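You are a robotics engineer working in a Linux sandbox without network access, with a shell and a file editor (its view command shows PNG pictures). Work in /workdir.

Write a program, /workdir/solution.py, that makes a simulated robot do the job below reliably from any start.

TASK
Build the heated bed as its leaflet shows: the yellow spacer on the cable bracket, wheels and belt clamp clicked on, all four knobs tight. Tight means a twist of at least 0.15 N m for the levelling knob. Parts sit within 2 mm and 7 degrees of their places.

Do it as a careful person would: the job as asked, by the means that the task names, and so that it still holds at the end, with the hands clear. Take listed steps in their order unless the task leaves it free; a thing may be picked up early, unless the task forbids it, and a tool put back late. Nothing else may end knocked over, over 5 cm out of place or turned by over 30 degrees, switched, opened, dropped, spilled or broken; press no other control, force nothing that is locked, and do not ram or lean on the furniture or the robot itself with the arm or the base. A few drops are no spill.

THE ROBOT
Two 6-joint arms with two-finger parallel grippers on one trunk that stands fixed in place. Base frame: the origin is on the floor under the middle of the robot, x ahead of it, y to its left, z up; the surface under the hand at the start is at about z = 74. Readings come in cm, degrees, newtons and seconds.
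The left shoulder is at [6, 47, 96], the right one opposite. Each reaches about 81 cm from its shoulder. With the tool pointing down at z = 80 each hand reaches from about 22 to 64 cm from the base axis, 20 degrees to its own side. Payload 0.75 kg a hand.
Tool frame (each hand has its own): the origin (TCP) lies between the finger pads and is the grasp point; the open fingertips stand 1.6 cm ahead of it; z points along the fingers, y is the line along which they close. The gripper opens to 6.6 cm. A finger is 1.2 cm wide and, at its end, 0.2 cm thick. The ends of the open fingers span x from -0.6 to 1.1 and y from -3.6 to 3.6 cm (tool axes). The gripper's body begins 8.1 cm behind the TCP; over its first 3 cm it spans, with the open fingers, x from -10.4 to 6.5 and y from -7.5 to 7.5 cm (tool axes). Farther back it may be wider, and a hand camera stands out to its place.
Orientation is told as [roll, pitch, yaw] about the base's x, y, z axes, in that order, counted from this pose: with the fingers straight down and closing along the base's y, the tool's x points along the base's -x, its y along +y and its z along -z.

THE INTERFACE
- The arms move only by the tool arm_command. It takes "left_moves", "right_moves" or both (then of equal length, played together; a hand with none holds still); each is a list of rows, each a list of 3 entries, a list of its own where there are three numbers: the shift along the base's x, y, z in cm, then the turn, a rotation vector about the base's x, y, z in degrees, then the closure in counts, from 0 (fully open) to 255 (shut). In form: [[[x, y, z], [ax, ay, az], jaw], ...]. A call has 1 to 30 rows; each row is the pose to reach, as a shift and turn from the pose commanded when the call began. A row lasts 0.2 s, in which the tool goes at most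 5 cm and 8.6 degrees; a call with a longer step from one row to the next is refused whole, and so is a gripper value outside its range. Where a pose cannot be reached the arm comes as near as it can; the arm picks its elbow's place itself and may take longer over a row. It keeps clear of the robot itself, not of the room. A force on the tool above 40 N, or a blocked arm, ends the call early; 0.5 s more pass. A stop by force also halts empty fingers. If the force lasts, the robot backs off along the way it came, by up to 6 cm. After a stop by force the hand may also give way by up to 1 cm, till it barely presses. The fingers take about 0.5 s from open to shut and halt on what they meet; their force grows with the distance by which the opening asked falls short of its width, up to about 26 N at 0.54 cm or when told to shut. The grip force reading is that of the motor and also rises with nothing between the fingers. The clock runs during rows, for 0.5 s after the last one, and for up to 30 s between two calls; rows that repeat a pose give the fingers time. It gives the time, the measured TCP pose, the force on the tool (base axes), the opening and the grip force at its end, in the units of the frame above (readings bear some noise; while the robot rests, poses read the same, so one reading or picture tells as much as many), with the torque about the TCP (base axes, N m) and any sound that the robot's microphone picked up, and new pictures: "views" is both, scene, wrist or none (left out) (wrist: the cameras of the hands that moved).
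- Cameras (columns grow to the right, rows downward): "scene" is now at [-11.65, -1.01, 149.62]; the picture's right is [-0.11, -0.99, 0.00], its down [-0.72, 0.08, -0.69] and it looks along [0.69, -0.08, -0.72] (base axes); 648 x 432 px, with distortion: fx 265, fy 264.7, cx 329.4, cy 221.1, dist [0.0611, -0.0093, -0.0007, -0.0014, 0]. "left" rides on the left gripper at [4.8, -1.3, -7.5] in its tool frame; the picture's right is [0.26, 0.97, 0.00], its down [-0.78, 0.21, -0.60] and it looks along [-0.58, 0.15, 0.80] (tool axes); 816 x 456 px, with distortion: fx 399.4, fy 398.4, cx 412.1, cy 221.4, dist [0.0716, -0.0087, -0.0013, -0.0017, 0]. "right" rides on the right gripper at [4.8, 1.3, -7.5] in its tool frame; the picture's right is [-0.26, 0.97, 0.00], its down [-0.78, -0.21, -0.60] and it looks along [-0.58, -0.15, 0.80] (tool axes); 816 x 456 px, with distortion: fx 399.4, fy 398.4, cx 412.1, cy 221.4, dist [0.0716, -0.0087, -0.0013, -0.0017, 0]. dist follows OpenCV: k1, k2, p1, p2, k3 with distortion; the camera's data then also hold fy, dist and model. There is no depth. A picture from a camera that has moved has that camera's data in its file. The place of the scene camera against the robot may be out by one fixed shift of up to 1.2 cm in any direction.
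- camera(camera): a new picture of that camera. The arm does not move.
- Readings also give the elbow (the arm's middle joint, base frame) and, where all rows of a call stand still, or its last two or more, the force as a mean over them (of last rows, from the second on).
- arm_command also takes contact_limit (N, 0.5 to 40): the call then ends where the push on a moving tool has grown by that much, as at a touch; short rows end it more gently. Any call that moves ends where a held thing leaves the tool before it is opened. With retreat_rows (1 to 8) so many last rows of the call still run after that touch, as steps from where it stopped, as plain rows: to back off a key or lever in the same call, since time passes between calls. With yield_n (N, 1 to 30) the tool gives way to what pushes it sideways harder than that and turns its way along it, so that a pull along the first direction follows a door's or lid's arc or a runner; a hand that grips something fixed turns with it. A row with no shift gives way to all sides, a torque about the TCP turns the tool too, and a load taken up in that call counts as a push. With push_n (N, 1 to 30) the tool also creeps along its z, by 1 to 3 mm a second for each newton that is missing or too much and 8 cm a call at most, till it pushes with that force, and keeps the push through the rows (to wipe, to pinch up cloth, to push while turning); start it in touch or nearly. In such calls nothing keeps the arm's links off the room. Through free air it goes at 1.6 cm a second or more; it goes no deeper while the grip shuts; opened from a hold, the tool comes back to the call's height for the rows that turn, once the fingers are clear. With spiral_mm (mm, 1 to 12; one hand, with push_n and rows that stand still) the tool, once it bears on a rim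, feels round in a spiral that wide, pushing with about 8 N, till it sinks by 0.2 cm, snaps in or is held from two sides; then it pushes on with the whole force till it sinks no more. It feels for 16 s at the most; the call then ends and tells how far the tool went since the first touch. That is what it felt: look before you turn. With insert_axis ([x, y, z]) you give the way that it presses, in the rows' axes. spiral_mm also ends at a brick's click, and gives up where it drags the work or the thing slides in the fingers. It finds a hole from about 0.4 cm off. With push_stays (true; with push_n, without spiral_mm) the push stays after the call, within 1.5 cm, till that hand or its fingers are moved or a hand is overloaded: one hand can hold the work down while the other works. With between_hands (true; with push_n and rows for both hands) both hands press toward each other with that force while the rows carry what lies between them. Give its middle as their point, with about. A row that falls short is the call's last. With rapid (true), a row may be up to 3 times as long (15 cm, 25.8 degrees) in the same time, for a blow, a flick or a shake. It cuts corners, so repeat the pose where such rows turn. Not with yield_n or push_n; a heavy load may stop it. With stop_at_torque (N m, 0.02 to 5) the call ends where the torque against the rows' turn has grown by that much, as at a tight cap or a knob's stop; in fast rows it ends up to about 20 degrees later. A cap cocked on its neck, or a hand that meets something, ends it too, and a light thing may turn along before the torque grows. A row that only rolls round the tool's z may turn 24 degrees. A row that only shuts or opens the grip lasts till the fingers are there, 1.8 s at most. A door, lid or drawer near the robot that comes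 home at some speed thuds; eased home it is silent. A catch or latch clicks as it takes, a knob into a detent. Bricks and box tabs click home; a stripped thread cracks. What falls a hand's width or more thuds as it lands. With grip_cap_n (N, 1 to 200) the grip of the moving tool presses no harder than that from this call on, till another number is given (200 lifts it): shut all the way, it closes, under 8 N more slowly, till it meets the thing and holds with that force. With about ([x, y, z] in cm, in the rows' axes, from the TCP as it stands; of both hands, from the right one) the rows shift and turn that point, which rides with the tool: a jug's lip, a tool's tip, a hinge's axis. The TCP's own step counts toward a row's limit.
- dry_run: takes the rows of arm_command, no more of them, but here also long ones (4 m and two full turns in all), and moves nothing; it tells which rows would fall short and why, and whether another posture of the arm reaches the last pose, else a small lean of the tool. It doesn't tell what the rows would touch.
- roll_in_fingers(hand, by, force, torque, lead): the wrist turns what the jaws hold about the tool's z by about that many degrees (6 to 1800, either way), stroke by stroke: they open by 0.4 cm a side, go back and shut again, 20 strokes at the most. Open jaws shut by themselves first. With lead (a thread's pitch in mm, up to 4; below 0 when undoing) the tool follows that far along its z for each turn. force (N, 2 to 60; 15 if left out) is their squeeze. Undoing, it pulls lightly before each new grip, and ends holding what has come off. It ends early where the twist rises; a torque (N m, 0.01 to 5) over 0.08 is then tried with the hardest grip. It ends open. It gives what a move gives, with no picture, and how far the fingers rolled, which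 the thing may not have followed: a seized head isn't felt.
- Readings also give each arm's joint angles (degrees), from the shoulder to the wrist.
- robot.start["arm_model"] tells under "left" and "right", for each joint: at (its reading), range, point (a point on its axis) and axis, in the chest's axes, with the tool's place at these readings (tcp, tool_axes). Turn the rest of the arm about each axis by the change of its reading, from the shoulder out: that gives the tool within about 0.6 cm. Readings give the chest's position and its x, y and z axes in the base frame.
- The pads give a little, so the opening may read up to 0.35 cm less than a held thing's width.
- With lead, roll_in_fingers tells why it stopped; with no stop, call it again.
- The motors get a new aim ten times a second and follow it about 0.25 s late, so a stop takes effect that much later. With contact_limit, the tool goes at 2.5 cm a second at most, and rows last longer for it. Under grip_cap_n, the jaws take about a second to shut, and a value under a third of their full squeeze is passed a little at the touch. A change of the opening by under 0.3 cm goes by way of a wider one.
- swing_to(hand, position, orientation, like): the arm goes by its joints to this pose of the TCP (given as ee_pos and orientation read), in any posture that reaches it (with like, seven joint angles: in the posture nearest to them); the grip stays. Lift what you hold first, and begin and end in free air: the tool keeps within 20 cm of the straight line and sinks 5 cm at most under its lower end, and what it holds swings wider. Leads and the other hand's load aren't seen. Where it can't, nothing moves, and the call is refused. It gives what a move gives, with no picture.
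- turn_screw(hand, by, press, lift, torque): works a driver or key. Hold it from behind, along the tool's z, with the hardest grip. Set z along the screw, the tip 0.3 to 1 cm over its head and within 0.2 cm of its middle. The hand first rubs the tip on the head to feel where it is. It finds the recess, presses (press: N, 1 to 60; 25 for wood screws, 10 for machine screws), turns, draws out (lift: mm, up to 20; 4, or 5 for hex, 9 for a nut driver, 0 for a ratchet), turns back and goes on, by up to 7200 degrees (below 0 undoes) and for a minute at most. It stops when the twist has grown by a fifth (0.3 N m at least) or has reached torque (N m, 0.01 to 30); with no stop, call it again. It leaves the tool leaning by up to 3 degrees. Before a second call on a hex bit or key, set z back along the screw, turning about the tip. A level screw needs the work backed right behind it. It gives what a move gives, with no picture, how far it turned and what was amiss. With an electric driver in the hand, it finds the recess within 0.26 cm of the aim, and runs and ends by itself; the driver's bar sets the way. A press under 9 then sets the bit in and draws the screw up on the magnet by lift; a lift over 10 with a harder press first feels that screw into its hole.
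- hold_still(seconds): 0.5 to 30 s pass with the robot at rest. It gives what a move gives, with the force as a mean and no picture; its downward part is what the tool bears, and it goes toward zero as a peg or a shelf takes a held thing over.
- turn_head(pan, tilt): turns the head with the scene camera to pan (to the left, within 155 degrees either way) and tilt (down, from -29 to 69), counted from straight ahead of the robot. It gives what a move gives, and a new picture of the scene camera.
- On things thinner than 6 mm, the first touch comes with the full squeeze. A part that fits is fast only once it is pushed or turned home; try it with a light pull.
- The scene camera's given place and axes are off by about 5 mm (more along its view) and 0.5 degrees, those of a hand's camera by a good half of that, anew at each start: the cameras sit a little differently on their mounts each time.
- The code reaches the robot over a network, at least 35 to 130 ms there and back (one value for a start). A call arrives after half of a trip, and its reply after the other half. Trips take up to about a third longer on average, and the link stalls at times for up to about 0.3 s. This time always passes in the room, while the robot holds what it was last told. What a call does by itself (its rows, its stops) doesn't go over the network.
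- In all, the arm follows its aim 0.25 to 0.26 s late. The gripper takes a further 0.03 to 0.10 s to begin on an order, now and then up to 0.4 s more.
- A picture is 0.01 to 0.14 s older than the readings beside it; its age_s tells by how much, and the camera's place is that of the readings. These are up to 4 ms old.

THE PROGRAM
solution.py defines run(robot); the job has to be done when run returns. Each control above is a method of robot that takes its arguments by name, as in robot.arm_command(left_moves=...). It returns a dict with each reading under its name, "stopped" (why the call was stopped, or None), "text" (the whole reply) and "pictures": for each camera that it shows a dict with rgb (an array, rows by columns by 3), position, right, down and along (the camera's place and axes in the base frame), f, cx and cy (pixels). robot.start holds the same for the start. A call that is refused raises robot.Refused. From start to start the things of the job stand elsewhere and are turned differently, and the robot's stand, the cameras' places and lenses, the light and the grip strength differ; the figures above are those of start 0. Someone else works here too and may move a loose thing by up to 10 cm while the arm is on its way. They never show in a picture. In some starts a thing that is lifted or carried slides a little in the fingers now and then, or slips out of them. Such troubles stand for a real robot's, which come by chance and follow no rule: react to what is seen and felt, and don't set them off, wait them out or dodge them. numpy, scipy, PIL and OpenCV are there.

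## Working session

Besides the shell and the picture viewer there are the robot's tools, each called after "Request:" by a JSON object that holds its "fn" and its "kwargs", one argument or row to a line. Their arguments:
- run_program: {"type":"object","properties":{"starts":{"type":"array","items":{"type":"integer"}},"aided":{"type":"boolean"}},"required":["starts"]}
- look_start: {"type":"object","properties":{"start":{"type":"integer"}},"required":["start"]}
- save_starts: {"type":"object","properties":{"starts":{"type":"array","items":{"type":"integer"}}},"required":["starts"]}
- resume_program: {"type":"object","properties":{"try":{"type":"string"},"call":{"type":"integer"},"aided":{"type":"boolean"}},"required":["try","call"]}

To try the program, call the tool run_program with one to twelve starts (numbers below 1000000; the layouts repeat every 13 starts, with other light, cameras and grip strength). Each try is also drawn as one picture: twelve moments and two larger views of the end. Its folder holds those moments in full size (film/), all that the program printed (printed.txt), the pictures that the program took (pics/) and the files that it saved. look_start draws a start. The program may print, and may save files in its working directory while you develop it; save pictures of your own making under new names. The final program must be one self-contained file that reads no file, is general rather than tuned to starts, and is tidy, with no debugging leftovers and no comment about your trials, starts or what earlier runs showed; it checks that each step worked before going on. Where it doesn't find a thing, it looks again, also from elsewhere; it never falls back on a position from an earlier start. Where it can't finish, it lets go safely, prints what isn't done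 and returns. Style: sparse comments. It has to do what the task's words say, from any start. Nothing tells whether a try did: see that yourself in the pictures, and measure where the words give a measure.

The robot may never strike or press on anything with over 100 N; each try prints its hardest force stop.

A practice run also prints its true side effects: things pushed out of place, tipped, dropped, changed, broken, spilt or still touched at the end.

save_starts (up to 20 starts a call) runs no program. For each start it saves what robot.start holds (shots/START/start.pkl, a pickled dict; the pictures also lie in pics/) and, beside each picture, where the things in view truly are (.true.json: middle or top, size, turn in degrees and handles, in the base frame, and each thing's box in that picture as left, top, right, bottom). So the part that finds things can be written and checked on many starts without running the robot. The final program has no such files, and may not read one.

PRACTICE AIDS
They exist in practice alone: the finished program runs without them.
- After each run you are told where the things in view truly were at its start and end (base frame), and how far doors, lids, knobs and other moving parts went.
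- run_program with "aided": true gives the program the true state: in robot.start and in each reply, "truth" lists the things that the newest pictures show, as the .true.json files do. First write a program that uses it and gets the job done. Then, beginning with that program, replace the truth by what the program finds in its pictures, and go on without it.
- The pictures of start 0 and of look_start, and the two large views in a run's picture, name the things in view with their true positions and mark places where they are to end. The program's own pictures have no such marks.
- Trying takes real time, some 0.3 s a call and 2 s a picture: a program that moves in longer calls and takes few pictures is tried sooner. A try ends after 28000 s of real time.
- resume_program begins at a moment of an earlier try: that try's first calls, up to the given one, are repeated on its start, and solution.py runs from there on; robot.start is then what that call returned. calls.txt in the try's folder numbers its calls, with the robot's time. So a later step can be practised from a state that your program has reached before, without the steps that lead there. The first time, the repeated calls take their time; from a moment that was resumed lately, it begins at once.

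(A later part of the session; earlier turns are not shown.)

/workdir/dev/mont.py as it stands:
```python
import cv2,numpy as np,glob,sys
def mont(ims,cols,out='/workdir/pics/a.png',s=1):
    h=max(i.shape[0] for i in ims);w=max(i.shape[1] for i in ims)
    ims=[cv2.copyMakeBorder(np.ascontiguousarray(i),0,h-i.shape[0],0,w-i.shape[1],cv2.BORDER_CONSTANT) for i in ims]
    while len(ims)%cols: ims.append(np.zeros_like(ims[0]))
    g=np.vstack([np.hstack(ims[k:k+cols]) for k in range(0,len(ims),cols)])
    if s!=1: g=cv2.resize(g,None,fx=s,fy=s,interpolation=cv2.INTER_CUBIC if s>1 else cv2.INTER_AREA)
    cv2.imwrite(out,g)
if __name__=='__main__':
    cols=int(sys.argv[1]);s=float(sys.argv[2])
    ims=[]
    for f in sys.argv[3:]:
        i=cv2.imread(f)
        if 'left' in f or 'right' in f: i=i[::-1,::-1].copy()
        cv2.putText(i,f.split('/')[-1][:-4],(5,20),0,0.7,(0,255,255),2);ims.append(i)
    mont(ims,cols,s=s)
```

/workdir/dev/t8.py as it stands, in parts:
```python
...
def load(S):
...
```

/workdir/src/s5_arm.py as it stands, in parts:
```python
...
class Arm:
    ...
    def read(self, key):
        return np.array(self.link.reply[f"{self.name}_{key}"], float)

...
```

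```bash
cd /workdir; cat src/s9_job.py
```

```text
# ---------------------------------------------------------------- the job

class Job(Handler):
    EASY_REACH, FULL_REACH = 57.2, 58.4
    STROKE_END, TIP_CLEARANCE = 150.0, 0.75

    # ------------------------------------------------------------ bringing the plate within reach

    def stretches(self, poses):
        """How far from a shoulder the work still to do lies, for plates at these rows of x, y and yaw."""
        needs = [(complex(*seat.T[:2, 3]), self.arms, 0) for seat in self.steps[-1] if not seat.fast]
        needs += [(0, [self.nearer(thing.middle)], 0.6) for thing in self.loose if thing.kind is CARRIAGE]
        middles, turns = poses[:, :2] @ [1, 1j], np.exp(1j * np.radians(poses[:, 2]))
        return np.array([np.min([abs(middles + point * turns - complex(*shoulder(arm.side)[:2])) for arm in arms], axis=0)
                         - allowance for point, arms, allowance in needs])

    def bed_in_reach(self):
        return self.stretches(np.array([[*self.bed.T[:2, 3], yaw_of(self.bed.T)]])).max() < self.FULL_REACH

    def plan_pull(self):
        """The best pull on a screw, as (cost, grip, shift, the area swept, the parts in the way)."""
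        shifts, pulls, plans = grid(10, 0.5)[:, :2], [], []
        for seat in self.steps[-1]:
            if not seat.part:
                ends = trailed(self.bed.T, seat.T[:2, 3], shifts)
                far = self.stretches(ends)
                cost = (np.maximum(far - self.EASY_REACH, 0) + 15 * np.maximum(far - self.FULL_REACH + 0.5, 0)).sum(axis=0)
                cost += 0.15 * norm(shifts, axis=1) + 0.05 * np.abs(ends[:, 2] - yaw_of(self.bed.T))
                pulls += [(cost[k] + max(0, 37 - ends[k, 0]), seat, shifts[k]) for k in np.argsort(cost)[:250]
                          if norm(shifts[k]) > 0.9]
        slab, room = Shape(), self.room(self.bed)
        slab.solid(PLATE.corners[0])
        allowed = grown(self.chart.maybe_bare, 0.4) | grown(footprint(self.bed), 0.6)
        parts = {thing: grown(footprint(thing), 0.6) for thing in self.loose}
        grips = {seat: self.grips(Thing(SCREW, self.bed.T @ flat(*seat.T[:2, 3], 0)), (0, 10, 20), room)
                 for seat in self.steps[-1]}
        for cost, seat, shift in sorted(pulls, key=lambda pull: pull[0]):
            if plans and cost > min(plan[0] for plan in plans):
                break
            stages = trailed(self.bed.T, seat.T[:2, 3], np.outer([0.33, 0.66, 1], shift))
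            swept = footprint(*[Thing(None, flat(x, y, TABLE, yaw), slab) for x, y, yaw in stages])
            grip = next((grip for grip in grips[seat]
                         if grip.arm.reaches(shifted(grip.tool, (*shift, 0)), REACH - 1)), None)
            if grip and np.sum(swept > allowed) < 20:
                in_way = [thing for thing, area in parts.items() if np.any(area & swept)]
                plans.append((cost + 0.1 * grip.cost + 2.5 * len(in_way), grip, shift, swept, in_way))
        if not plans:
            raise Trouble("the plate cannot be brought within reach")
        return min(plans, key=lambda plan: plan[0])

    def pull_bed(self):
        cost, grip, shift, swept, in_way = self.plan_pull()
        say('PULL', grip.arm.name, grip.lean, grip.thing.T[:2, 3], shift, round(cost, 1), [t.kind.name for t in in_way], 'bed', self.bed.T[:2, 3], round(yaw_of(self.bed.T), 1), 't', self.link.reply['t'])
        if in_way:
            if not self.move_aside(in_way[:1], grown(swept, 3.0)) and not self.move_aside(in_way[:1], swept):
                raise Trouble(f"the {in_way[0].kind.name} is in the plate's way")
            self.lost = in_way[0].kind is CARRIAGE
            return
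        arm, screw = grip.arm, inv(self.bed.T) @ grip.thing.T
        self.use(arm)
        arm.set_jaw(OPEN)
        arm.travel(self.backed_off(grip.tool, 6.0))
        self.track_bed(arm.look(), 0.8, 3)
        grip.thing.T = self.bed.T @ screw
        self.close_on(grip)
        start = arm.tool
        target = shifted(start, (*shift, 0))
        arm.move(target, step=0.7, free=False)
        for _ in range(2):
            short = (target - arm.tool)[:3, 3] * [1, 1, 0]
            say('  short', short, arm.read('force'))
            if 0.4 < norm(short) < 3:
                arm.push(short, 0.4)
        x, y, yaw = trailed(self.bed.T, screw[:2, 3], (arm.tool - start)[None, :2, 3])[0]
        self.bed.T = flat(x, y, TABLE, yaw)
        arm.move(arm.tool, free=False)
        arm.grip(OPEN)
        arm.lift(3.0)
        view = self.view_from(arm, self.bed.T[:3, 3], 26)
        self.track_bed(view or arm.look(), 2.5, 10)

    # ------------------------------------------------------------ mounting

    def inspect(self, seat, view):
        """How high the seat's part stands over its place in the view; it has to be on its peg."""
        thing = seat.part
        yaw = yaw_of(inv(self.bed.T) @ thing.T)
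        if seat.kind.period > 30:
            yaw -= wrap(yaw, seat.kind.period)
        bed = self.track_bed(view, 0.8, 5)
        place = bed @ seat.T @ flat(0, 0, 0, yaw)
        thing.T = shifted(place, max(0.0, 0.45 - seat.turned / 5000) * (seat.kind is KNOB) * UP)
        found = self.refit(view, thing, 0.3, 15 if seat.kind is KNOB else 3, 1, 0.3)
        off = difference(found.T, place)
        say(' SEAT', seat.name, off, round(found.match, 2), found.count, 't', self.link.reply['t'])
        if found.match < 0.4 or norm(off[:2]) > 0.25 or abs(off[5]) > 5 + 20 * (seat.kind is KNOB) or off[2] > 0.75:
            seat.part = None
            raise Trouble(f"{seat.name} does not sit in its place")
        thing.T = self.bed.T @ seat.T @ flat(0, 0, max(off[2], 0), yaw + off[5])
        return off[2]

    def fasten(self, seat):
        """From now on the seat's part counts with the bed."""
        yaw = yaw_of(inv(self.bed.T) @ seat.part.T)
        if seat.kind in (CARRIAGE, CLAMP):
            yaw -= wrap(yaw, 180)
        self.bed.shape = self.bed.shape.joined(seat.kind.shape, seat.T @ flat(0, 0, 0, yaw))
        seat.fast, self.setbacks = True, 0

    def click(self, arm, seat, place, snaps):
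        """Presses the load until it snaps home."""
        self.lower(arm, place, 2.0, 0.4)
        touch = joints(arm.side, arm.aim)
        for force in (5, 10, 15):
            if self.link.snaps == snaps:
                arm.press(touch, force)
                say('  pressed', force, difference(arm.tool @ arm.held, place), self.link.snaps - snaps)
        if self.link.snaps == snaps:
            raise Trouble(f"{seat.name} would not click")
        arm.send([touch])

    def hand_over(self, arm, seat):
        self.loose.remove(arm.load)
        seat.part, seat.turned = arm.load, 0.0
        seat.part.T = arm.tool @ arm.held

    def mount(self, grip, seat):
        arm = grip.arm
        say('MOUNT', seat.name, arm.name, 'lean', grip.lean, grip.thing.middle, round(grip.cost), 't', self.link.reply['t'])
        self.pick(grip)
        snaps = self.link.snaps
        if seat.kind in (WHEEL, CLAMP):
            try:
                self.click(arm, seat, self.mate(arm, seat), snaps)
            finally:
                if self.link.snaps > snaps:
                    self.hand_over(arm, seat)
                    self.fasten(seat)
            self.track_bed(self.release(arm), 0.8, 5)
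        elif seat.kind is KNOB:
            self.mate(arm, seat)
            self.hand_over(arm, seat)
            arm.load = None
            self.stroke(arm, seat, 90)
            arm.grip(OPEN)
            arm.steady()
            self.tighten(arm, seat)
        else:
            self.lower(arm, self.mate(arm, seat), 2.0, 0.4)
            self.hand_over(arm, seat)
            if self.inspect(seat, self.release(arm)) > 0.45:
                seat.part = None
                raise Trouble(f"{seat.name} has not gone all the way down")
            self.fasten(seat)

    # ------------------------------------------------------------ tightening

    def stroke(self, arm, seat, angle):
        """Turns the knob by the angle, or till it is tight, which it tells."""
        def twist():
            return abs(arm.read("wrist_torque")[2]) - np.median(seat.idle_twists)

        end = min(self.STROKE_END, arm.side * arm.motors()[5] + angle)
        while (left := end - arm.side * arm.motors()[5]) > 5:
            step, most = (20, 300) if seat.turned < 1350 else (10, 100) if seat.turned < 1800 else (3, 36)
            before = arm.motors()[5]
            stopped = arm.roll(min(left, most), step, stop_at_torque=0.09)
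            seat.turned += arm.side * (arm.motors()[5] - before)
            say('  turned', round(seat.turned), stopped, 'Tz', arm.read('wrist_torque')[2], 'tips', apply(arm.tool, (0, 0, FINGERTIP)) - (self.bed.T @ seat.T)[:3, 3], arm.width)
            if not stopped and (seat.turned < 1200 or twist() < 0.11):
                seat.idle_twists.append(abs(arm.read("wrist_torque")[2]))
                continue
            twists = [0.0]
            while len(twists) < 9 and min(twists[-2:]) < 0.22:
                arm.roll(1.5, 1.5)
                twists.append(twist())
            say('   twist', np.array(twists), 'idle', round(np.median(seat.idle_twists), 2))
            if np.mean(twists[-2:]) > 0.16:
                arm.roll(-2, 2)
                return True
        return False

    def tighten(self, arm, seat):
        """Screws down the knob that is on its screw, with open fingers over it or around it."""
        trim, tips, stalls = None, np.array([0, 0, FINGERTIP]), 0
        for _ in range(14):
            arm.roll(-self.STROKE_END - arm.side * arm.motors()[5], 23)
            self.inspect(seat, arm.look())
            q = arm.solve(arm.posed((self.bed.T @ seat.T)[:3, 3] + (self.TIP_CLEARANCE + FINGERTIP) * UP))
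            q[5] = -self.STROKE_END * arm.side
            T = arm.tool_at(q)
            if arm.correction(T, tips, np.array([0.25, 0.25, 0.3, 2.5, 2.5, 10]))[0] > 1:
                trim = arm.settle(T, tips, [0.17, 0.17, 0.22, 2, 2, 10], trim=trim)
                arm.steady()
            arm.grip(0)
            if abs(arm.width + 0.12 - KNOB.pinches[0].width) > 0.45:
                raise Trouble(f"the fingers missed {seat.name}")
            tight = self.stroke(arm, seat, 360)
            arm.grip(OPEN)
            if tight:
                arm.lift(3.0)
                stalls += 1
                if self.inspect(seat, arm.look()) < (0.28 if stalls < 3 else 0.36):
                    return self.fasten(seat)
        raise Trouble(f"{seat.name} does not take to its thread")

    def resume_tightening(self, seat):
        point = (self.bed.T @ seat.T)[:3, 3]
        arm = min(self.arms, key=lambda arm: norm(point - shoulder(arm.side)))
        self.use(arm)
        arm.set_jaw(OPEN)
        arm.travel(arm.posed(point + 6.0 * UP))
        self.tighten(arm, seat)

    # ------------------------------------------------------------ the order of work

    def uncover(self, covered):
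        carriage = [thing for thing in self.loose if thing.kind is CARRIAGE]
        if not self.move_aside(carriage, grown(footprint(*covered), 3.0) if covered else footprint(*carriage)):
            raise Trouble("the carriage may lie on a part, and there is no room for it")
        self.lost = True

    def clear_round(self, things):
        for thing in things:
            near = [other for other in self.loose if other is not thing
                    and norm(other.middle - thing.middle) < other.kind.radius + 8]
            if self.move_aside(near, grown(footprint(thing), 8.0)):
                return True
        return False

    def fill(self, seat):
        """Mounts a part in the seat, or makes one move that has to come before that."""
        things = [thing for thing in self.loose if thing.kind is seat.kind]
        carriage = footprint(*[thing for thing in self.loose if thing.kind is CARRIAGE and seat.kind is not CARRIAGE])
        free = [thing for thing in things if not np.any(footprint(thing) & carriage)]
        grips = [grip for thing in free for grip in self.direct(thing, seat, self.room(thing))]
        for grip in sorted(grips, key=lambda grip: grip.cost)[:40]:
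            if self.cleared(grip.arm, grip.tool):
                return self.mount(grip, seat)
        if not free and carriage.any():
            return self.uncover(things)
        if not (self.move_aside(free, seat=seat) or self.clear_round(free)):
            raise Trouble(f"the {seat.kind.name} cannot be taken" if free else f"no {seat.kind.name} was found")

    def advance(self):
        """Does the next thing that the leaflet asks for; of a step's seats, the farthest comes first."""
        seats = next([seat for seat in step if not seat.fast] for step in self.steps if not all(s.fast for s in step))
        begun = [seat for seat in seats if seat.part]
        if begun:
            self.resume_tightening(begun[0])
        elif not self.bed_in_reach():
            self.pull_bed()
        else:
            self.fill(max(seats, key=lambda seat: min(norm((self.bed.T @ seat.T)[:3, 3] - shoulder(s)) for s in (1, -1))))

    def free_hand(self, arm):
        """Gets the hand up and away from the work; it keeps what it holds firmly."""
        if not (arm.holding and arm.load in self.loose):
            arm.load = None
            arm.grip(min(OPEN, arm.width + 1.5))
        if arm.tool[2, 3] < CRUISE:
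            arm.lift(CRUISE - arm.tool[2, 3])
        if not arm.load:
            arm.set_jaw(OPEN)

    def take_stock(self):
        if self.active:
            self.free_hand(self.active)
        if self.head is None:
            self.calibrate()
            self.chart = Chart(self.overview(), self.bed)
        else:
            self.find_bed()
        for arm in self.arms:
            if arm.load:
                self.chart.explain(self.things(arm.load))
                self.use(arm)
                self.set_down(arm)
                self.chart = Chart(self.overview(), self.bed)
        for seat in self.seats:
            if not seat.fast and seat.kind is not KNOB:
                seat.part = None
            elif not seat.fast and seat.part:
                seat.part.T = self.bed.T @ seat.T
        self.survey()
        for seat, thing in itertools.product(self.steps[-1], self.loose.copy()):
            if thing.kind is KNOB and not seat.part and norm((thing.T - self.bed.T @ seat.T)[:3, 3]) < 0.8:
                self.loose.remove(thing)
                seat.part = thing

    def build(self):
        for _ in range(120):
            if all(seat.fast for seat in self.seats) or self.setbacks > 7:
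                break
            try:
                if self.lost:
                    self.take_stock()
                    self.lost = False
                self.advance()
            except Trouble as trouble:
                print(f"Trouble: {trouble}")
                say('TROUBLE', trouble, 't', self.link.reply['t'])
                self.lost, self.setbacks = True, self.setbacks + 1

    def finish(self):
        """Puts down what a hand still holds and takes both hands away."""
        for arm in sorted(self.arms, key=lambda arm: arm is not self.active):
            try:
                self.free_hand(arm)
                if arm.load:
                    self.set_down(arm)
                self.park(arm)
            except Trouble as trouble:
                print(f"Trouble: {trouble}")


def run(robot):
    job = Job(robot)
    try:
        job.build()
    finally:
        job.finish()
    missing = [seat.name for seat in job.seats if not seat.fast]
    print("Not done: " + ", ".join(missing) if missing else "The bed is built.")
```

```bash
cd /workdir; cat dev/harness.py dev/w.py dev/replay.py dev/dv.py dev/show.py dev/ed.py dev/build.sh dev/lands.py dev/mock.py dev/mk.sh
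```

```text
# ---- dev harness
_run=run
import pickle,time,json
np.set_printoptions(suppress=True,precision=2,linewidth=200)
LOG=[]
def say(*a): print(f'[{len(LOG)}]',*a,file=open('out.txt','a'))
class Logged:
    def __init__(s,robot): s.r=robot;s.start=robot.start;s.Refused=robot.Refused
    def __getattr__(s,name):
        def f(**kw):
            r=getattr(s.r,name)(**kw)
            LOG.append(dict(name=name,kw=kw,r={k:v for k,v in r.items() if k!='pictures'},pics={c:{k:v for k,v in p.items() if k!='rgb'} for c,p in r.get('pictures',{}).items()}))
            if r.get('stopped'): say('STOPPED',name,str(r['stopped'])[:110])
            for c,p in r.get('pictures',{}).items(): cv2.imwrite(f'p{len(LOG)-1:03d}_{c}.png',p['rgb'][:,:,::-1])
            return r
        return f
_look=Arm.look
def _look2(self):
    v=_look(self);LOG[-1].update(camera=v.camera,tool=self.tool,calibration=self.calibration.copy(),mount=self.mount);return v
Arm.look=_look2
def save(): pickle.dump(LOG,open('log.pkl','wb'))
def extra(reply):
    return ' | '.join(l for l in reply['text'].split('\n') if not l.startswith(('left_','right_','chest','head pan','t:','left joints','right joints')))
def truth_of(link,name): return [t for t in link.reply.get('truth',[]) if name in t['name']]
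def state(arm,tag,T=None):
    say(tag,'t',arm.link.reply['t'],'tool',arm.tool[:3,3],'' if T is None else f'err {difference(arm.tool,T)}','F',arm.read('force'),'T',arm.read('wrist_torque'),'w',arm.width,extra(arm.link.reply))
def run(robot):
    pickle.dump(robot.start,open('start.pkl','wb'))
    try: main(Logged(robot))
    finally: save()
_search=search
def search(view,shape,starts,shifts,blur,prior,mean=None,others=()):
    f=_search(view,shape,starts,shifts,blur,prior,mean,others)
    if hasattr(view,'n'): LOG[view.n].setdefault('fits',[]).append((f.T,f.match,f.count)+tuple(a.astype(np.float32) for a in edges_in(view,shape,f.T,others)[2:4]))
    return f
def _look3(self):
    v=_look2(self);v.n=len(LOG)-1;return v
Arm.look=_look3
def main(robot): _run(robot)
"Replays a logged try offline up to call n; returns the Job."
from dv import *
class Stop(BaseException): pass
class Fake:
    class Refused(Exception): pass
    def __init__(s,run,n):
        s.dir=f'/workdir/runs/{run}';s.L=pickle.load(open(s.dir+'/log.pkl','rb'));s.k=0;s.n=n
        S=int(run.split('start')[1]);f=s.dir+'/start.pkl';s.start=pickle.load(open(f if os.path.exists(f) else f'/workdir/shots/{S}/start.pkl','rb'))
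    def __getattr__(s,name):
        def f(**kw):
            if s.k>=s.n: raise Stop
            e=s.L[s.k];assert e['name']==name,(s.k,e['name'],name);s.k+=1
            return {**e['r'],'pictures':{c:{**p,'rgb':cv2.imread(f'{s.dir}/p{s.k-1:03d}_{c}.png')[:,:,::-1]} for c,p in e['pics'].items()}}
        return f
def replay(run,n,cls=None):
    job=(cls or Job)(Fake(run,n))
    try: job.build()
    except Stop: pass
    return job
def chart_image(job):
    c=job.chart;im=(sample(c.view.rgb,c.view.project(map_points(74.)))[...,::-1]*255).astype(np.uint8).copy()
    im[c.bare>0]=im[c.bare>0]*.6+np.array([0,100,0]);m=c.low>c.bare;im[m]=im[m]*.6+np.array([0,100,100]);m=c.heights>0;im[m]=im[m]*.6+np.array([0,0,100])
    h=relief(job.things());im[h>0]=np.clip((h[h>0]-73.5)*55,0,255)[:,None]*[1,.6,.3]
    return im[::-1,::-1].copy()[30:370,30:590].copy()
"dev helpers: loads src/*.py into this namespace"
import glob,pickle,json,sys,os,time
for _f in sorted(glob.glob('/workdir/src/s*.py')): exec(compile(open(_f).read(),_f,'exec'))
from mont import mont
def say(*a): pass
np.set_printoptions(suppress=True,precision=3,linewidth=180)
def rpy2R(a): return Rotation.from_euler('xyz',a,degrees=True).as_matrix()@TOOL_DOWN
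def pics_of(run):
    run=run if run.startswith('/') else glob.glob(f'/workdir/runs/{run}')[0]
    out=[];last={}
    for i,e in enumerate(pickle.load(open(run+'/log.pkl','rb'))):
        last={**last,**e['r']};e['r']=last
        for c,p in e['pics'].items():
            f=f'{run}/p{i:03d}_{c}.png'
            if not os.path.exists(f): continue
            d=dict(i=i,cam=c,file=f,meta=p,r=e['r'],e=e)
            if c!='scene' and c+'_ee_pos' in e['r']:
                d['side']=1 if c=='right' else -1;d['tool']=pose(e['r'][c+'_ee_pos'],rpy2R(e['r'][c+'_orientation']));d['width']=e['r'][c+'_width']
            out.append(d)
    return out
def picture(d): return dict(d['meta'],rgb=cv2.imread(d['file'])[:,:,::-1].copy())
def truth(start):
    seen={}
    for c in ['scene','left','right']:
        for t in json.load(open(f'/workdir/shots/{start}/pics/000_{c}.true.json'))['things']: seen[(t['name'],tuple(t['centre']))]=t
    return list(seen.values())
def draw(view,items,zoom=1,crop=None,gamma=0.7,flip=True,others=(),label=''):
    im=(255*view.rgb[:,:,::-1]**gamma).astype(np.uint8)
    E=[edges_in(view,s,T,others) for s,T in items]
    x0=y0=0
    if crop is not None:
        if isinstance(crop,int):
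            c=np.vstack([e[2] for e in E]) if sum(len(e[2]) for e in E) else np.array([[400,200]]);c=(c.min(0)+c.max(0))/2;crop=(int(c[0]-crop/2),int(c[1]-crop/2),crop,crop)
        x0,y0,w,h=crop;im=cv2.copyMakeBorder(im,600,600,600,600,cv2.BORDER_CONSTANT)[y0+600:y0+600+h,x0+600:x0+600+w]
    im=cv2.resize(im,None,fx=zoom,fy=zoom,interpolation=cv2.INTER_CUBIC)
    for e,col in zip(E,itertools.cycle([(0,255,0),(255,0,255),(0,255,255),(255,255,0)])):
        for p,n in zip(e[2],e[3]):
            q=(p-[x0,y0]+.5)*zoom-.5;t=n[::-1]*[1,-1]*1.5
            cv2.line(im,tuple(np.rint((q-t)*16).astype(int)),tuple(np.rint((q+t)*16).astype(int)),col,1,cv2.LINE_AA,4)
    im=im[::-1,::-1].copy() if flip else im
    if label: cv2.putText(im,label,(3,14),0,0.45,(0,255,255),1,cv2.LINE_AA)
    return im

def lview(d):
    "view of a picture logged with its calibrated camera"
    e=d['e']
    return View(picture(d),e['camera'],[(finger_shape(d.get('width',6.6)),e['tool'],0.12)] if 'tool' in e else [])
def crop(v,p,half=60,zoom=4,gamma=0.7,flip=True):
    c=v.project(np.array(p,float));return draw(v,[],zoom,(int(c[0]-half),int(c[1]-half),2*half,2*half),gamma,flip)
def sheet(ims,cols,name='/workdir/pics/a.png'):
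    h=max(i.shape[0] for i in ims);w=max(i.shape[1] for i in ims);rows=-(-len(ims)//cols);S=np.zeros((rows*h,cols*w,3),np.uint8)
    for k,i in enumerate(ims): S[k//cols*h:k//cols*h+i.shape[0],k%cols*w:k%cols*w+i.shape[1]]=i
    cv2.imwrite(name,S);print('wrote',name,S.shape)
def mask_of(v,z=30):
    u,w=np.meshgrid(np.arange(v.size[0]),np.arange(v.size[1]));p=np.c_[(np.c_[u.ravel(),w.ravel()]-v.K[:2,2])/v.K[[0,1],[0,1]],np.ones(u.size)]*z
    return v.shows(apply(v.camera,p)).reshape(u.shape)
def outline(im,m,col=(0,0,255),flip=True):
    m=m[::-1,::-1] if flip else m
    cv2.drawContours(im,cv2.findContours(np.ascontiguousarray(m).astype(np.uint8),cv2.RETR_LIST,cv2.CHAIN_APPROX_NONE)[0],-1,col,1);return im
def shown(d,zoom=1,box=None,gamma=.7,last=4):
    "a logged picture with the fits that were made in it"
    v=View(picture(d));im=(255*v.rgb[:,:,::-1]**gamma).astype(np.uint8);x0=y0=0
    if box: x0,y0,w,h=box;x0,y0=816-x0-w,456-y0-h;im=im[y0:y0+h,x0:x0+w]
    im=cv2.resize(im,None,fx=zoom,fy=zoom,interpolation=cv2.INTER_CUBIC if zoom>1 else cv2.INTER_AREA);F=d['e'].get('fits',[])[-last:]
    for f,col in zip(F,itertools.cycle([(0,255,0),(255,0,255),(0,255,255),(255,255,0)])):
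        for p,n in zip(f[3],f[4]):
            q=(p-[x0,y0]+.5)*zoom-.5;t=n[::-1]*[1,-1]*1.5
            cv2.line(im,tuple(np.rint((q-t)*16).astype(int)),tuple(np.rint((q+t)*16).astype(int)),col,1,cv2.LINE_AA,4)
    if d['cam']!='scene': im=im[::-1,::-1].copy()
    cv2.putText(im,f"{d['i']+1} {d['cam'][0]} "+' '.join(f'{f[1]:.2f}/{f[2]}' for f in F),(3,14),0,0.45,(0,255,255),1,cv2.LINE_AA);return im
"show.py run cols zoom [x,y,w,h] n n n   (n = number printed by say just after the look)"
from dv import *
a=sys.argv[1:];P={d['i']+1:d for d in pics_of(a[0])};box=None
if ',' in a[3]: box=tuple(map(int,a.pop(3).split(',')))
sheet([shown(P[min(P,key=lambda k:abs(k-int(n)))],float(a[2]),box) for n in a[3:]],int(a[1]))
def sub(f,a,b,all=False):
    import glob
    p=glob.glob(f'/workdir/src/{f}*.py')[0];s=open(p).read();assert a in s,(p,a);assert all or s.count(a)==1,('ambiguous',a);open(p,'w').write(s.replace(a,b))
def between(f,a,b,new):
    import glob
    p=glob.glob(f'/workdir/src/{f}*.py')[0];s=open(p).read();i=s.index(a);j=s.index(b,i) if b else len(s);open(p,'w').write(s[:i]+new+s[j:])
#!/bin/bash
cd /workdir; cat src/s*.py dev/harness.py $(for f in "$@"; do echo dev/$f.py; done) > solution.py; python3 -m py_compile solution.py
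from an13 import *
import re
rows=[]
for run in sorted(glob.glob(f'/workdir/runs/{sys.argv[1]}_start*')):
    L=pickle.load(open(run+'/log.pkl','rb'));prev=-9
    for l in open(run+'/out.txt'):
        m=re.match(r'\[(\d+)\]\s+land \[(.*?)\] (\S+)',l)
        if not m: continue
        k=int(m[1])-1;e=np.array(m[2].split(),float)
        if L[k]['name']!='arm_command': prev=k;continue
        arm='right' if 'right_moves' in L[k]['kw'] else 'left';side=1 if arm=='right' else -1;T=rd(L[k]['r'],arm);q=joints(side,T)
        rad=unit((T[:3,3]-shoulder(side))*[1,1,0])
        rows.append((stretch(side,T),T[2,3]>77.5,k==prev+1,e[:3]@rad,e[:3]@np.cross(UP,rad),e[2],float(m[3]),q[1],tilt_of(T@pose(R=TOOL_DOWN))));prev=k
R=np.array(rows)
for high in (0,1):
  for lo,hi in ((0,45),(45,52),(52,55),(55,57),(57,58),(58,58.7),(58.7,61)):
    for again in (0,1):
        s=R[(R[:,0]>=lo)&(R[:,0]<hi)&(R[:,1]==high)&(R[:,2]==again)]
        if len(s): print('high' if high else 'low ',lo,hi,'again' if again else 'first',len(s),'mean',s[:,3:6].mean(0).round(2),'rms',np.sqrt((s[:,3:6]**2).mean(0)).round(2),'ok',(s[:,6]<1).mean().round(2))
from dv import *
exec(open('h2.py').read())
OUT=[]
def say(*a): pass
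class Mock(Job):
    def cleared(s,arm,tool): return True
    def pick(s,g): g.arm.load,g.arm.held,g.arm.pinch=g.thing,inv(g.hold),g.pinch;s.g=g
    def put(s,arm,place,skew=0):
        t=arm.load;OUT.append(f'aside {t.kind.name[:4]} {arm.name[0]}{s.g.lean}/{skew}/{t.kind.pinches.index(s.g.pinch)} {t.middle[:2].round()}->{place[:3,3].round(1)}');t.T=place;arm.load=None;s.trail.append(copy.copy(t))
    def mount(s,g,seat):
        OUT.append(f'{seat.kind.name[:2]}:{g.arm.name[0]}{g.lean}c{g.cost:.0f}');s.loose.remove(g.thing);seat.part=g.thing;seat.fast=True;s.bed.shape=s.bed.shape.joined(g.thing.shape,seat.T)
    def pull_bed(s):
        cost,g,shift,swept,in_way=s.plan_pull()
        if in_way:
            if not s.move_aside(in_way[:1],grown(swept,3.0)) and not s.move_aside(in_way[:1],swept): raise Trouble('in way')
            return
        x,y,yaw=trailed(s.bed.T,(inv(s.bed.T)@g.thing.T)[:2,3],shift[None])[0];OUT.append(f'pull {g.arm.name[0]}{g.lean} {shift} -> {x:.1f},{y:.1f},{yaw-yaw_of(s.bed.T):.0f}');s.bed.T=flat(x,y,74,yaw)
    def find_bed(s): pass
    def survey(s): pass
def make(S):
    class R: start=pickle.load(open(f'/workdir/shots/{S}/start.pkl','rb'))
    job=Mock(R());job.trail=[]
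    P=pics_of(f'023_start{S}');v=View(picture(P[0]));f=plate_in_scene(v);p=[t for t in truth(S) if 'plate' in t['name']][0]
    job.bed=Thing(None,flat(*p['centre'][:2],74,p['yaw']),PLATE);f=fit(v,PLATE,f.T,belief([3,3,.01],[.01,.01,3]),job.bed.T@flat(0,0,0,yaw_of(f.T)-p['yaw']),spans=(6,5,4,4))
    v.camera=shifted(v.camera,job.bed.T[:3,3]-f.T[:3,3]);from_truth(job,truth(S),[0,0]);job.chart=Chart(v,job.bed);job.chart.explain(job.things());return job
if __name__=='__main__':
  for S in map(int,sys.argv[1:]):
    job=make(S);OUT.clear();t0=time.time()
    try:
        for k in range(34):
            if all(s.fast for s in job.seats): break
            job.advance()
    except Trouble as e: OUT.append('TROUBLE '+str(e))
    print(S,f'{time.time()-t0:.0f}s',' | '.join(OUT),flush=True)
export OMP_NUM_THREADS=1 OPENBLAS_NUM_THREADS=1
(python3 mock.py 1 2 3 4 5 6 > /tmp/m1.txt 2>&1 &  python3 mock.py 7 8 9 10 11 12 > /tmp/m2.txt 2>&1; wait); cat /tmp/m1.txt /tmp/m2.txt | cut -c1-1100
```

```bash
cd /workdir; grep -h "twist" runs/025_start*/out.txt | head -60; grep -h "SEAT knob" runs/025_start14/out.txt | tail -30
```

```text
[836]    twist [0.   0.13 0.15 0.11 0.13 0.18 0.14 0.22 0.19] idle 0.09
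[930]    twist [0.   0.19 0.18 0.27 0.21 0.2  0.23 0.26] idle 0.12
[1036]    twist [0.   0.12 0.17 0.12 0.15 0.19 0.12 0.14 0.15] idle 0.13
[1040]    twist [0.   0.02 0.37 0.46] idle 0.13
[1303]    twist [0.   0.15 0.2  0.2  0.22 0.26] idle 0.1
[597]    twist [0.   0.16 0.13 0.18 0.19 0.21 0.17 0.19 0.21] idle 0.12
[591]    twist [0.   0.22 0.23] idle 0.1
[679]    twist [0.   0.07 0.18 0.21 0.21 0.18 0.24 0.24] idle 0.09
[761]    twist [0.   0.12 0.15 0.16 0.17 0.19 0.18 0.2  0.14] idle 0.1
[898]    twist [0.   0.11 0.14 0.15 0.11 0.14 0.16 0.18 0.18] idle 0.08
[913]    twist [0.   0.16 0.22 0.22 0.32 0.35] idle 0.08
[678]    twist [0.   0.11 0.12 0.13 0.13 0.11 0.16 0.16 0.16] idle 0.09
[681]    twist [0.   0.27 0.42] idle 0.09
[770]    twist [0.   0.07 0.18 0.16 0.17 0.17 0.19 0.16 0.16] idle 0.11
[862]    twist [0.   0.14 0.15 0.23 0.19 0.22 0.21 0.23 0.25] idle 0.11
[941]    twist [0.   0.02 0.42 0.44] idle 0.12
[660]    twist [0.   0.21 0.26 0.24] idle 0.08
[668]    twist [0.   0.09 0.12 0.12 0.16 0.16 0.14 0.19 0.16] idle 0.09
[738]    twist [0.   0.25 0.23] idle 0.11
[909]    twist [0.   0.12 0.22 0.24] idle 0.09
[993]    twist [0.   0.23 0.24] idle 0.09
[772]    twist [0.   0.15 0.21 0.17 0.19 0.19 0.18 0.24 0.22] idle 0.11
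[853]    twist [0.   0.21 0.24 0.26] idle 0.12
[936]    twist [0.   0.1  0.08 0.09 0.12 0.09 0.11 0.19 0.12] idle 0.12
[946]    twist [0.   0.15 0.24 0.24] idle 0.12
[1093]    twist [0.   0.13 0.17 0.17 0.23 0.17 0.21 0.32 0.24] idle 0.11
[1106]    twist [ 0.   -0.02  0.32  0.33] idle 0.11
[798]  SEAT knob 1 [ 0.02 -0.07  0.21 -0.55 -0.22  1.37] 0.79 140 t 1457.4
[809]  SEAT knob 1 [ 0.02 -0.07  0.12 -0.4  -0.23  0.17] 0.81 140 t 1484.6
[824]  SEAT knob 1 [ 0.03 -0.08  0.08 -0.44 -0.08 -0.26] 0.79 140 t 1524.3
[840]  SEAT knob 1 [ 0.01 -0.06  0.06 -0.51  0.29 -9.29] 0.82 142 t 1545.2
[862]  SEAT knob 2 [ 0.04 -0.05  0.4  -0.61  0.65  0.96] 0.71 140 t 1590.8
[871]  SEAT knob 2 [ 0.05 -0.06  0.33 -0.66  0.55  0.35] 0.73 140 t 1615.0
[878]  SEAT knob 2 [ 0.05 -0.05  0.29 -0.56  0.57  1.37] 0.75 140 t 1630.7
[888]  SEAT knob 2 [ 0.04 -0.06  0.22 -0.61  0.6  -0.15] 0.75 140 t 1657.5
[895]  SEAT knob 2 [ 0.05 -0.06  0.17 -0.75  0.57  0.63] 0.73 140 t 1675.1
[902]  SEAT knob 2 [ 0.04 -0.06  0.1  -0.75  0.62  0.58] 0.75 140 t 1692.0
[911]  SEAT knob 2 [ 0.04 -0.06  0.05 -0.64  0.62  0.18] 0.73 140 t 1714.7
[934]  SEAT knob 2 [0.06 0.04 0.11 0.22 0.81 1.73] 0.82 142 t 1760.0
[956]  SEAT knob 3 [ 0.1  -0.03  0.51 -0.15  0.66  1.15] 0.75 140 t 1802.9
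[965]  SEAT knob 3 [ 0.1  -0.04  0.43 -0.16  0.71  2.47] 0.77 140 t 1826.1
[972]  SEAT knob 3 [ 0.1  -0.04  0.37 -0.02  0.56  3.17] 0.76 140 t 1842.8
[979]  SEAT knob 3 [ 0.11 -0.03  0.33  0.16  0.65  2.58] 0.76 140 t 1859.1
[987]  SEAT knob 3 [ 0.11 -0.04  0.27  0.17  0.71  3.21] 0.74 141 t 1876.4
[996]  SEAT knob 3 [ 0.1  -0.04  0.21  0.25  0.82  2.41] 0.74 141 t 1899.5
[1008]  SEAT knob 3 [ 0.09 -0.04  0.15  0.31  0.77  3.94] 0.78 141 t 1926.8
[1024]  SEAT knob 3 [ 0.09 -0.03  0.09 -0.01  0.71  2.24] 0.75 141 t 1967.8
[1044]  SEAT knob 3 [ 0.07 -0.13  0.17  0.2   0.06 -1.01] 0.8 140 t 1996.1
[1233]  SEAT knob 4 [ 0.02 -0.1   0.55 -0.56 -0.38  0.71] 0.79 140 t 2268.6
[1241]  SEAT knob 4 [ 0.02 -0.1   0.49 -0.51 -0.38  1.5 ] 0.8 140 t 2287.1
[1246]  SEAT knob 4 [ 0.03 -0.1   0.44 -0.49 -0.42  1.66] 0.78 140 t 2299.9
[1254]  SEAT knob 4 [ 0.02 -0.1   0.38 -0.56 -0.24  1.03] 0.79 140 t 2318.2
[1261]  SEAT knob 4 [ 0.03 -0.1   0.32 -0.67 -0.29  0.49] 0.78 140 t 2332.6
[1269]  SEAT knob 4 [ 0.03 -0.11  0.28 -0.71 -0.47  1.41] 0.78 141 t 2351.1
[1278]  SEAT knob 4 [ 0.03 -0.11  0.22 -0.6  -0.33  0.89] 0.78 141 t 2371.3
[1294]  SEAT knob 4 [ 0.03 -0.1   0.16 -0.62 -0.24  1.19] 0.79 141 t 2414.2
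[1307]  SEAT knob 4 [ 0.02 -0.11  0.19 -0.2  -0.23 -9.18] 0.74 142 t 2429.2
```

```bash
cd /workdir; sed -n '/^\[1024\]/,/^\[1044\]/p' runs/025_start14/out.txt | cut -c1-170; cd dev; cat > tw.py <<'E'
from dv import *
run=sys.argv[1];L=pickle.load(open(f'/workdir/runs/{run}/log.pkl','rb'))
for k in range(int(sys.argv[2]),int(sys.argv[3])):
    e=L[k]
    if e['name']!='arm_command': continue
    a='right' if 'right_moves' in e['kw'] else 'left';r=e['r'];m=e['kw'][a+'_moves']
    print(k+1,a[0],len(m),'turn',round(m[-1][1][2],1),m[-1][2],'j5',r[a+'_joint angles'][5:],'yaw',r[a+'_orientation'][2],'pos',r[a+'_ee_pos'],'F',r[a+'_force'],'T',r[a+'_wrist_torque'],r[a+'_width'],r[a+'_gripper_force'],str(r['stopped'])[:20],r.get('heard',''))
E
python3 tw.py 025_start14 1024 1043
```

```text
[1024]   bed [-0.19  0.17  0.05 -0.25 -0.29 -0.69] 0.74 55
[1024]  SEAT knob 3 [ 0.09 -0.03  0.09 -0.01  0.71  2.24] 0.75 141 t 1967.8
[1025]    land [ 0.11 -0.01 -0.01  0.4  -0.94 -0.28] 0.8 [ 0.    0.03 -0.08  0.34  0.25  0.  ]
[1028] STOPPED arm_command stopped in row 8 (right hand): the torque grew by the amount asked; the commanded pose is now the measured one
[1028]   turned 2186 True Tz -0.16 tips [-0.1  -0.13  0.75] 4.51
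[1036]    twist [0.   0.12 0.17 0.12 0.15 0.19 0.12 0.14 0.15] idle 0.13
[1037] STOPPED arm_command stopped in row 12 (right hand): the torque grew by the amount asked; the commanded pose is now the measured on
[1037]   turned 2221 True Tz -0.29 tips [-0.14 -0.09  0.75] 4.46
[1040]    twist [0.   0.02 0.37 0.46] idle 0.13
[1044]   bed [-0.03 -0.13  0.1   0.21 -0.28 -0.73] 0.71 447
1025 r 12 turn 1.0 0 j5 [55.6, -149.0] yaw -149.9 pos [28.9, -5.37, 78.96] F [0.4, 0.8, 1.5] T [-0.09, 0.0, 0.11] 6.59 0.1 None 
1026 r 1 turn 0.0 0 j5 [55.9, -149.0] yaw -150.1 pos [28.76, -5.45, 78.96] F [-1.6, -3.8, -0.8] T [-0.01, -0.08, 0.01] 6.59 0.1 None 
1027 r 3 turn 0.0 255 j5 [55.9, -149.0] yaw -150.1 pos [28.77, -5.44, 78.97] F [0.9, 0.7, 0.6] T [-0.3, -0.06, -0.01] 4.53 32.8 None 
1028 r 12 turn -36.0 255 j5 [56.2, -128.6] yaw -170.1 pos [28.69, -5.47, 78.98] F [-1.7, -3.5, -0.3] T [0.32, -0.08, -0.16] 4.51 32.7 stopped in row 8 (ri 
1029 r 1 turn -1.5 255 j5 [56.1, -128.1] yaw -170.5 pos [28.71, -5.47, 78.97] F [2.4, 3.8, 3.2] T [-0.04, 0.16, 0.25] 4.51 32.3 None 
1030 r 1 turn -1.5 255 j5 [56.1, -127.0] yaw -171.5 pos [28.71, -5.47, 78.97] F [0.6, 3.6, 1.8] T [-0.31, -0.1, 0.3] 4.51 32.6 None 
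1031 r 1 turn -1.5 255 j5 [56.1, -125.4] yaw -173.2 pos [28.71, -5.47, 78.97] F [1.2, 3.1, 1.5] T [-0.37, -0.03, 0.25] 4.51 31.8 None 
1032 r 1 turn -1.5 255 j5 [56.1, -124.4] yaw -174.2 pos [28.71, -5.47, 78.97] F [1.5, 2.0, 1.2] T [-0.33, -0.04, 0.28] 4.51 32.4 None 
1033 r 1 turn -1.5 255 j5 [56.1, -122.7] yaw -175.9 pos [28.71, -5.47, 78.98] F [0.9, 0.7, 1.3] T [-0.35, -0.07, 0.32] 4.51 32.4 None 
1034 r 1 turn -1.5 255 j5 [56.1, -121.0] yaw -177.6 pos [28.72, -5.47, 78.98] F [0.1, -1.2, 1.7] T [-0.29, -0.06, 0.25] 4.5 32.9 None 
1035 r 1 turn -1.5 255 j5 [56.1, -119.7] yaw -178.9 pos [28.72, -5.47, 78.98] F [-0.1, -1.2, 1.1] T [-0.31, -0.06, 0.27] 4.5 32.3 None 
1036 r 1 turn -1.5 255 j5 [56.1, -118.1] yaw 179.5 pos [28.72, -5.47, 78.98] F [0.1, -0.3, 0.5] T [-0.28, -0.09, 0.28] 4.5 32.3 None 
1037 r 12 turn -36.0 255 j5 [56.0, -83.1] yaw 144.5 pos [28.65, -5.44, 78.97] F [-2.3, -3.8, 0.7] T [0.5, -0.31, -0.29] 4.46 30.6 stopped in row 12 (r 
1038 r 1 turn -1.5 255 j5 [56.1, -83.2] yaw 144.5 pos [28.65, -5.45, 78.97] F [2.3, 2.2, 0.7] T [-0.34, 0.05, 0.15] 4.46 30.7 None 
1039 r 1 turn -1.5 255 j5 [56.2, -82.4] yaw 143.9 pos [28.58, -5.43, 78.96] F [-2.1, -2.8, 0.1] T [0.3, -0.08, 0.5] 4.45 30.4 None 
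1040 r 1 turn -1.5 255 j5 [56.2, -81.2] yaw 142.7 pos [28.57, -5.42, 78.96] F [0.8, 2.0, -0.4] T [-0.36, 0.09, 0.59] 4.45 30.1 None 
1041 r 1 turn 2.0 255 j5 [56.2, -81.2] yaw 142.5 pos [28.58, -5.42, 78.96] F [0.0, 1.3, 0.7] T [-0.23, -0.1, -0.09] 4.45 30.6 None 
1042 r 3 turn 0.0 0 j5 [55.9, -81.3] yaw 142.7 pos [28.62, -5.37, 78.97] F [0.9, 1.9, -0.9] T [0.01, -0.05, -0.05] 6.54 0.0 None 
1043 r 4 turn 0.3 0 j5 [59.7, -81.3] yaw 142.7 pos [28.95, -4.85, 82.34] F [-0.1, -0.5, -3.9] T [0.04, 0.04, -0.09] 6.54 0.0 None 
```

```bash
cd /workdir/dev; cat > tw2.py <<'E'
from dv import *
import re
for run in sorted(glob.glob(f'/workdir/runs/{sys.argv[1]}_start*')):
    L=pickle.load(open(run+'/log.pkl','rb'));lines=open(run+'/out.txt').read().split('\n')
    for i,l in enumerate(lines):
        if ' twist ' in l and l.startswith('['):
            k=int(l[1:l.index(']')]);t=lines[i-1];k0=int(t[1:t.index(']')])
            a='right' if 'right_moves' in L[k-1]['kw'] else 'left'
            j=[L[m-1]['r'][a+'_joint angles'][6] for m in range(k0-1,k+1)];Tz=[L[m-1]['r'][a+'_wrist_torque'][2] for m in range(k0-1,k+1)];w=[L[m-1]['r'][a+'_width'] for m in (k0-1,k)]
            nxt=[x for x in lines[i+1:i+4] if ' bed ' in x or 'turned' in x][:1]
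            print(run[-2:],k,a[0],t.split()[2:4],'dj',np.abs(np.diff(j)).round(1),'Tz',Tz,w,'|',nxt[0].split('] ',1)[1][:48] if nxt else '')
E
python3 tw2.py 025
```

```text
14 836 l ['2209', 'True'] dj [29.2  0.3  1.5  1.9  1.2  1.4  1.4  1.5  1.6] Tz [-0.05, -0.2, 0.22, 0.24, 0.2, 0.22, 0.27, 0.23, 0.31, 0.28] [4.45, 4.45] |   bed [-0.02 -0.04  0.1  -0.3  -0.2   0.27] 0.7 
14 930 r ['2163', 'False'] dj [35.8  1.9  1.1  1.7  1.2  2.   1.1  1.5] Tz [0.16, 0.27, 0.31, 0.3, 0.39, 0.33, 0.32, 0.35, 0.38] [4.45, 4.45] |   bed [-0.11  0.19  0.05  0.08  0.01 -0.45] 0.75
14 1036 r ['2186', 'True'] dj [20.4  0.5  1.1  1.6  1.   1.7  1.7  1.3  1.6] Tz [-0.01, -0.16, 0.25, 0.3, 0.25, 0.28, 0.32, 0.25, 0.27, 0.28] [4.53, 4.5] |   turned 2221 True Tz -0.29 tips [-0.14 -0.09  0
14 1040 r ['2221', 'True'] dj [35.   0.1  0.8  1.2] Tz [0.28, -0.29, 0.15, 0.5, 0.59] [4.5, 4.45] |   bed [-0.03 -0.13  0.1   0.21 -0.28 -0.73] 0.71
14 1303 l ['2195', 'True'] dj [3.1 0.  1.8 1.4 1.4 1.5] Tz [0.03, -0.23, 0.25, 0.3, 0.3, 0.32, 0.36] [4.45, 4.45] |   bed [ 0.03 -0.   -0.04  0.13 -0.1   0.05] 0.59
18 597 r ['2212', 'True'] dj [27.6  0.3  1.4  1.5  1.5  1.4  1.3  1.6  1.9] Tz [0.02, -0.24, 0.28, 0.25, 0.3, 0.31, 0.33, 0.29, 0.31, 0.33] [4.6, 4.6] |   bed [-0.06  0.05  0.05 -0.08 -0.08 -0.04] 0.68
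19 591 r ['2184', 'False'] dj [11.8  1.6  1.4] Tz [0.2, 0.3, 0.32, 0.33] [4.44, 4.44] |   bed [-0.11 -0.07 -0.04 -0.45 -0.21  0.17] 0.66
19 679 l ['2219', 'True'] dj [34.3  0.   1.3  1.5  1.3  1.5  1.7  1.3] Tz [-0.02, -0.17, 0.16, 0.27, 0.3, 0.3, 0.27, 0.33, 0.33] [4.44, 4.44] |   bed [ 0.11 -0.05  0.04 -0.17 -0.26  0.11] 0.66
19 761 r ['2171', 'False'] dj [35.3  2.   1.1  1.5  1.9  1.1  1.5  1.6  1.6] Tz [0.15, 0.28, 0.22, 0.25, 0.26, 0.27, 0.29, 0.28, 0.3, 0.24] [4.55, 4.55] |   bed [ 0.07  0.02 -0.06 -0.53 -0.32 -0.05] 0.76
19 898 l ['2173', 'False'] dj [36.   1.3  1.3  1.6  2.1  1.8  1.   1.9  1.4] Tz [0.13, 0.19, 0.19, 0.22, 0.23, 0.19, 0.22, 0.24, 0.26, 0.26] [4.55, 4.55] |   bed [ 0.09  0.08 -0.12 -0.25  0.23  0.43] 0.68
19 913 l ['2175', 'True'] dj [1.7 0.1 1.6 1.5 0.9 1.6] Tz [-0.06, -0.25, 0.24, 0.3, 0.3, 0.4, 0.43] [4.55, 4.55] |   bed [ 0.04  0.02 -0.05 -0.04 -0.02  0.12] 0.57
20 678 l ['2201', 'True'] dj [18.5  0.1  1.3  1.6  1.4  1.4  1.6  1.4  1.5] Tz [0.02, -0.19, 0.2, 0.21, 0.22, 0.22, 0.2, 0.25, 0.25, 0.25] [4.49, 4.49] |   turned 2225 True Tz -0.28 tips [-0.04 -0.11  0
20 681 l ['2225', 'True'] dj [23.3  0.   1.1] Tz [0.25, -0.28, 0.36, 0.51] [4.49, 4.49] |   bed [ 0.11 -0.04 -0.04  0.45  0.22  0.31] 0.59
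20 770 r ['2170', 'False'] dj [35.6  1.8  1.1  1.9  1.2  1.7  1.3  1.5  1.5] Tz [0.11, 0.22, 0.18, 0.29, 0.27, 0.28, 0.28, 0.3, 0.27, 0.27] [4.51, 4.51] |   bed [ 0.06 -0.07 -0.01 -0.1   0.32 -0.16] 0.65
20 862 r ['2171', 'False'] dj [35.8  1.5  1.4  1.7  1.2  1.8  1.   1.7  1.7] Tz [0.1, 0.27, 0.25, 0.26, 0.34, 0.3, 0.33, 0.32, 0.34, 0.36] [4.58, 4.58] |   bed [-0.04 -0.09 -0.03 -0.15  0.49 -0.27] 0.65
20 941 r ['2170', 'True'] dj [33.7  0.2  0.8  2. ] Tz [0.22, -0.34, 0.14, 0.54, 0.56] [4.45, 4.45] |   bed [ 0.01 -0.27 -0.02  0.03  0.17 -1.28] 0.79
21 660 r ['2186', 'False'] dj [11.9  1.2  1.4  1.6] Tz [0.17, 0.27, 0.29, 0.34, 0.32] [4.48, 4.48] |   bed [-0.08 -0.08  0.02  0.04 -0.04  0.07] 0.71
23 668 l ['2201', 'True'] dj [17.5  0.1  1.6  1.4  1.6  1.4  1.4  1.2  2.2] Tz [-0.05, -0.18, 0.18, 0.21, 0.21, 0.25, 0.25, 0.23, 0.28, 0.25] [4.46, 4.46] |   bed [ 0.06  0.05 -0.09  0.38 -0.38  0.05] 0.75
23 738 r ['2180', 'False'] dj [12.6  1.3  1.6] Tz [0.19, 0.35, 0.36, 0.34] [4.46, 4.46] |   bed [-0.01  0.03  0.07  0.52 -0.22  0.14] 0.72
23 909 l ['2184', 'True'] dj [7.1 0.4 1.4 0.7] Tz [0.1, -0.17, 0.21, 0.31, 0.33] [4.54, 4.54] |   bed [ 0.16  0.18 -0.01  0.24 -0.29 -0.82] 0.71
23 993 r ['2169', 'True'] dj [35.4  0.6  1.2] Tz [0.13, -0.04, 0.32, 0.33] [4.54, 4.54] |   bed [-0.03  0.02  0.03  0.24 -0.06 -0.26] 0.71
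25 772 l ['2217', 'True'] dj [34.5  0.   1.2  1.8  1.3  1.4  1.6  1.4  1.7] Tz [-0.15, -0.23, 0.26, 0.32, 0.28, 0.3, 0.3, 0.29, 0.35, 0.33] [4.51, 4.45] |   bed [ 0.05  0.03  0.03  0.07 -0.07 -0.15] 0.68
25 853 r ['2185', 'False'] dj [12.6  1.4  1.   1.6] Tz [0.21, 0.3, 0.33, 0.36, 0.38] [4.45, 4.45] |   bed [-0.03 -0.01 -0.02 -0.17  0.2  -0.24] 0.61
25 936 r ['2172', 'False'] dj [35.6  1.8  1.4  1.5  1.4  1.4  1.9  0.8  2.1] Tz [0.16, 0.26, 0.22, 0.2, 0.21, 0.24, 0.21, 0.23, 0.31, 0.24] [4.45, 4.45] |   bed [-0.03 -0.14 -0.09 -0.1  -0.01  0.18] 0.67
25 946 r ['2190', 'True'] dj [18.1  0.1  1.1  1.6] Tz [0.07, -0.19, 0.27, 0.36, 0.36] [4.45, 4.45] |   bed [ 0.   -0.03 -0.09 -0.08 -0.13 -0.1 ] 0.78
25 1093 l ['2186', 'False'] dj [13.   1.6  1.2  2.1  0.9  1.8  1.3  1.3  1.7] Tz [0.09, 0.24, 0.24, 0.28, 0.28, 0.34, 0.28, 0.32, 0.43, 0.35] [4.45, 4.45] |   bed [ 0.23  0.04 -0.17 -0.29  0.33 -0.34] 0.75
25 1106 l ['2188', 'True'] dj [2.  0.2 0.7 1.3] Tz [-0.14, -0.34, 0.09, 0.43, 0.44] [4.57, 4.57] |   bed [ 0.08  0.02 -0.08  0.01  0.07 -0.48] 0.56
```

```bash
cd /workdir
grep -h " track " runs/025_start*/out.txt | sed 's/\[[^]]*\]//g' | awk '{k=$2; m=$(NF-1); b=int(m*10)/10; c[k" "b]++} END{for(x in c) print x, c[x]}' | sort | awk '{printf "%s%s:%s", ($1!=p? "\n"$1" ":" "), $2, $3; p=$1}'; echo; grep -h TROUBLE runs/025_start*/out.txt | sed 's/^\[[0-9]*\] TROUBLE //; s/ t [0-9.]*$//' | sort | uniq -c | sort -rn
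```

```text
belt 0.6:1 0.7:6 0.8:6
bracket 0.6:4 0.7:1 0.8:13 0.9:8
carriage 0.6:1 0.7:11 0.8:8
knob 0.3:1 0.4:34 0.5:12 0.6:17 0.7:14 0.8:4
orange 0.4:2 0.5:8 0.6:4 0.7:11 0.8:20 0.9:2
wheel 0.6:13 0.7:24 0.8:7 0.9:1
yellow 0.4:22 0.5:12 0.6:4 0.7:6 0.8:6
     36 the knob is not where it was seen
     26 the yellow spacer is not where it was seen
     24 no carriage was found
      8 no bracket was found
      2 the right arm stopped: a pose was out of reach
      2 the orange spacer is not where it was seen
      1 the left arm stopped: stopped in row 4 (left hand): the held thing left the tool; the commanded pose is now the measured one
      1 the left arm stopped: a pose was out of reach
      1 the bracket does not sit in its place
```

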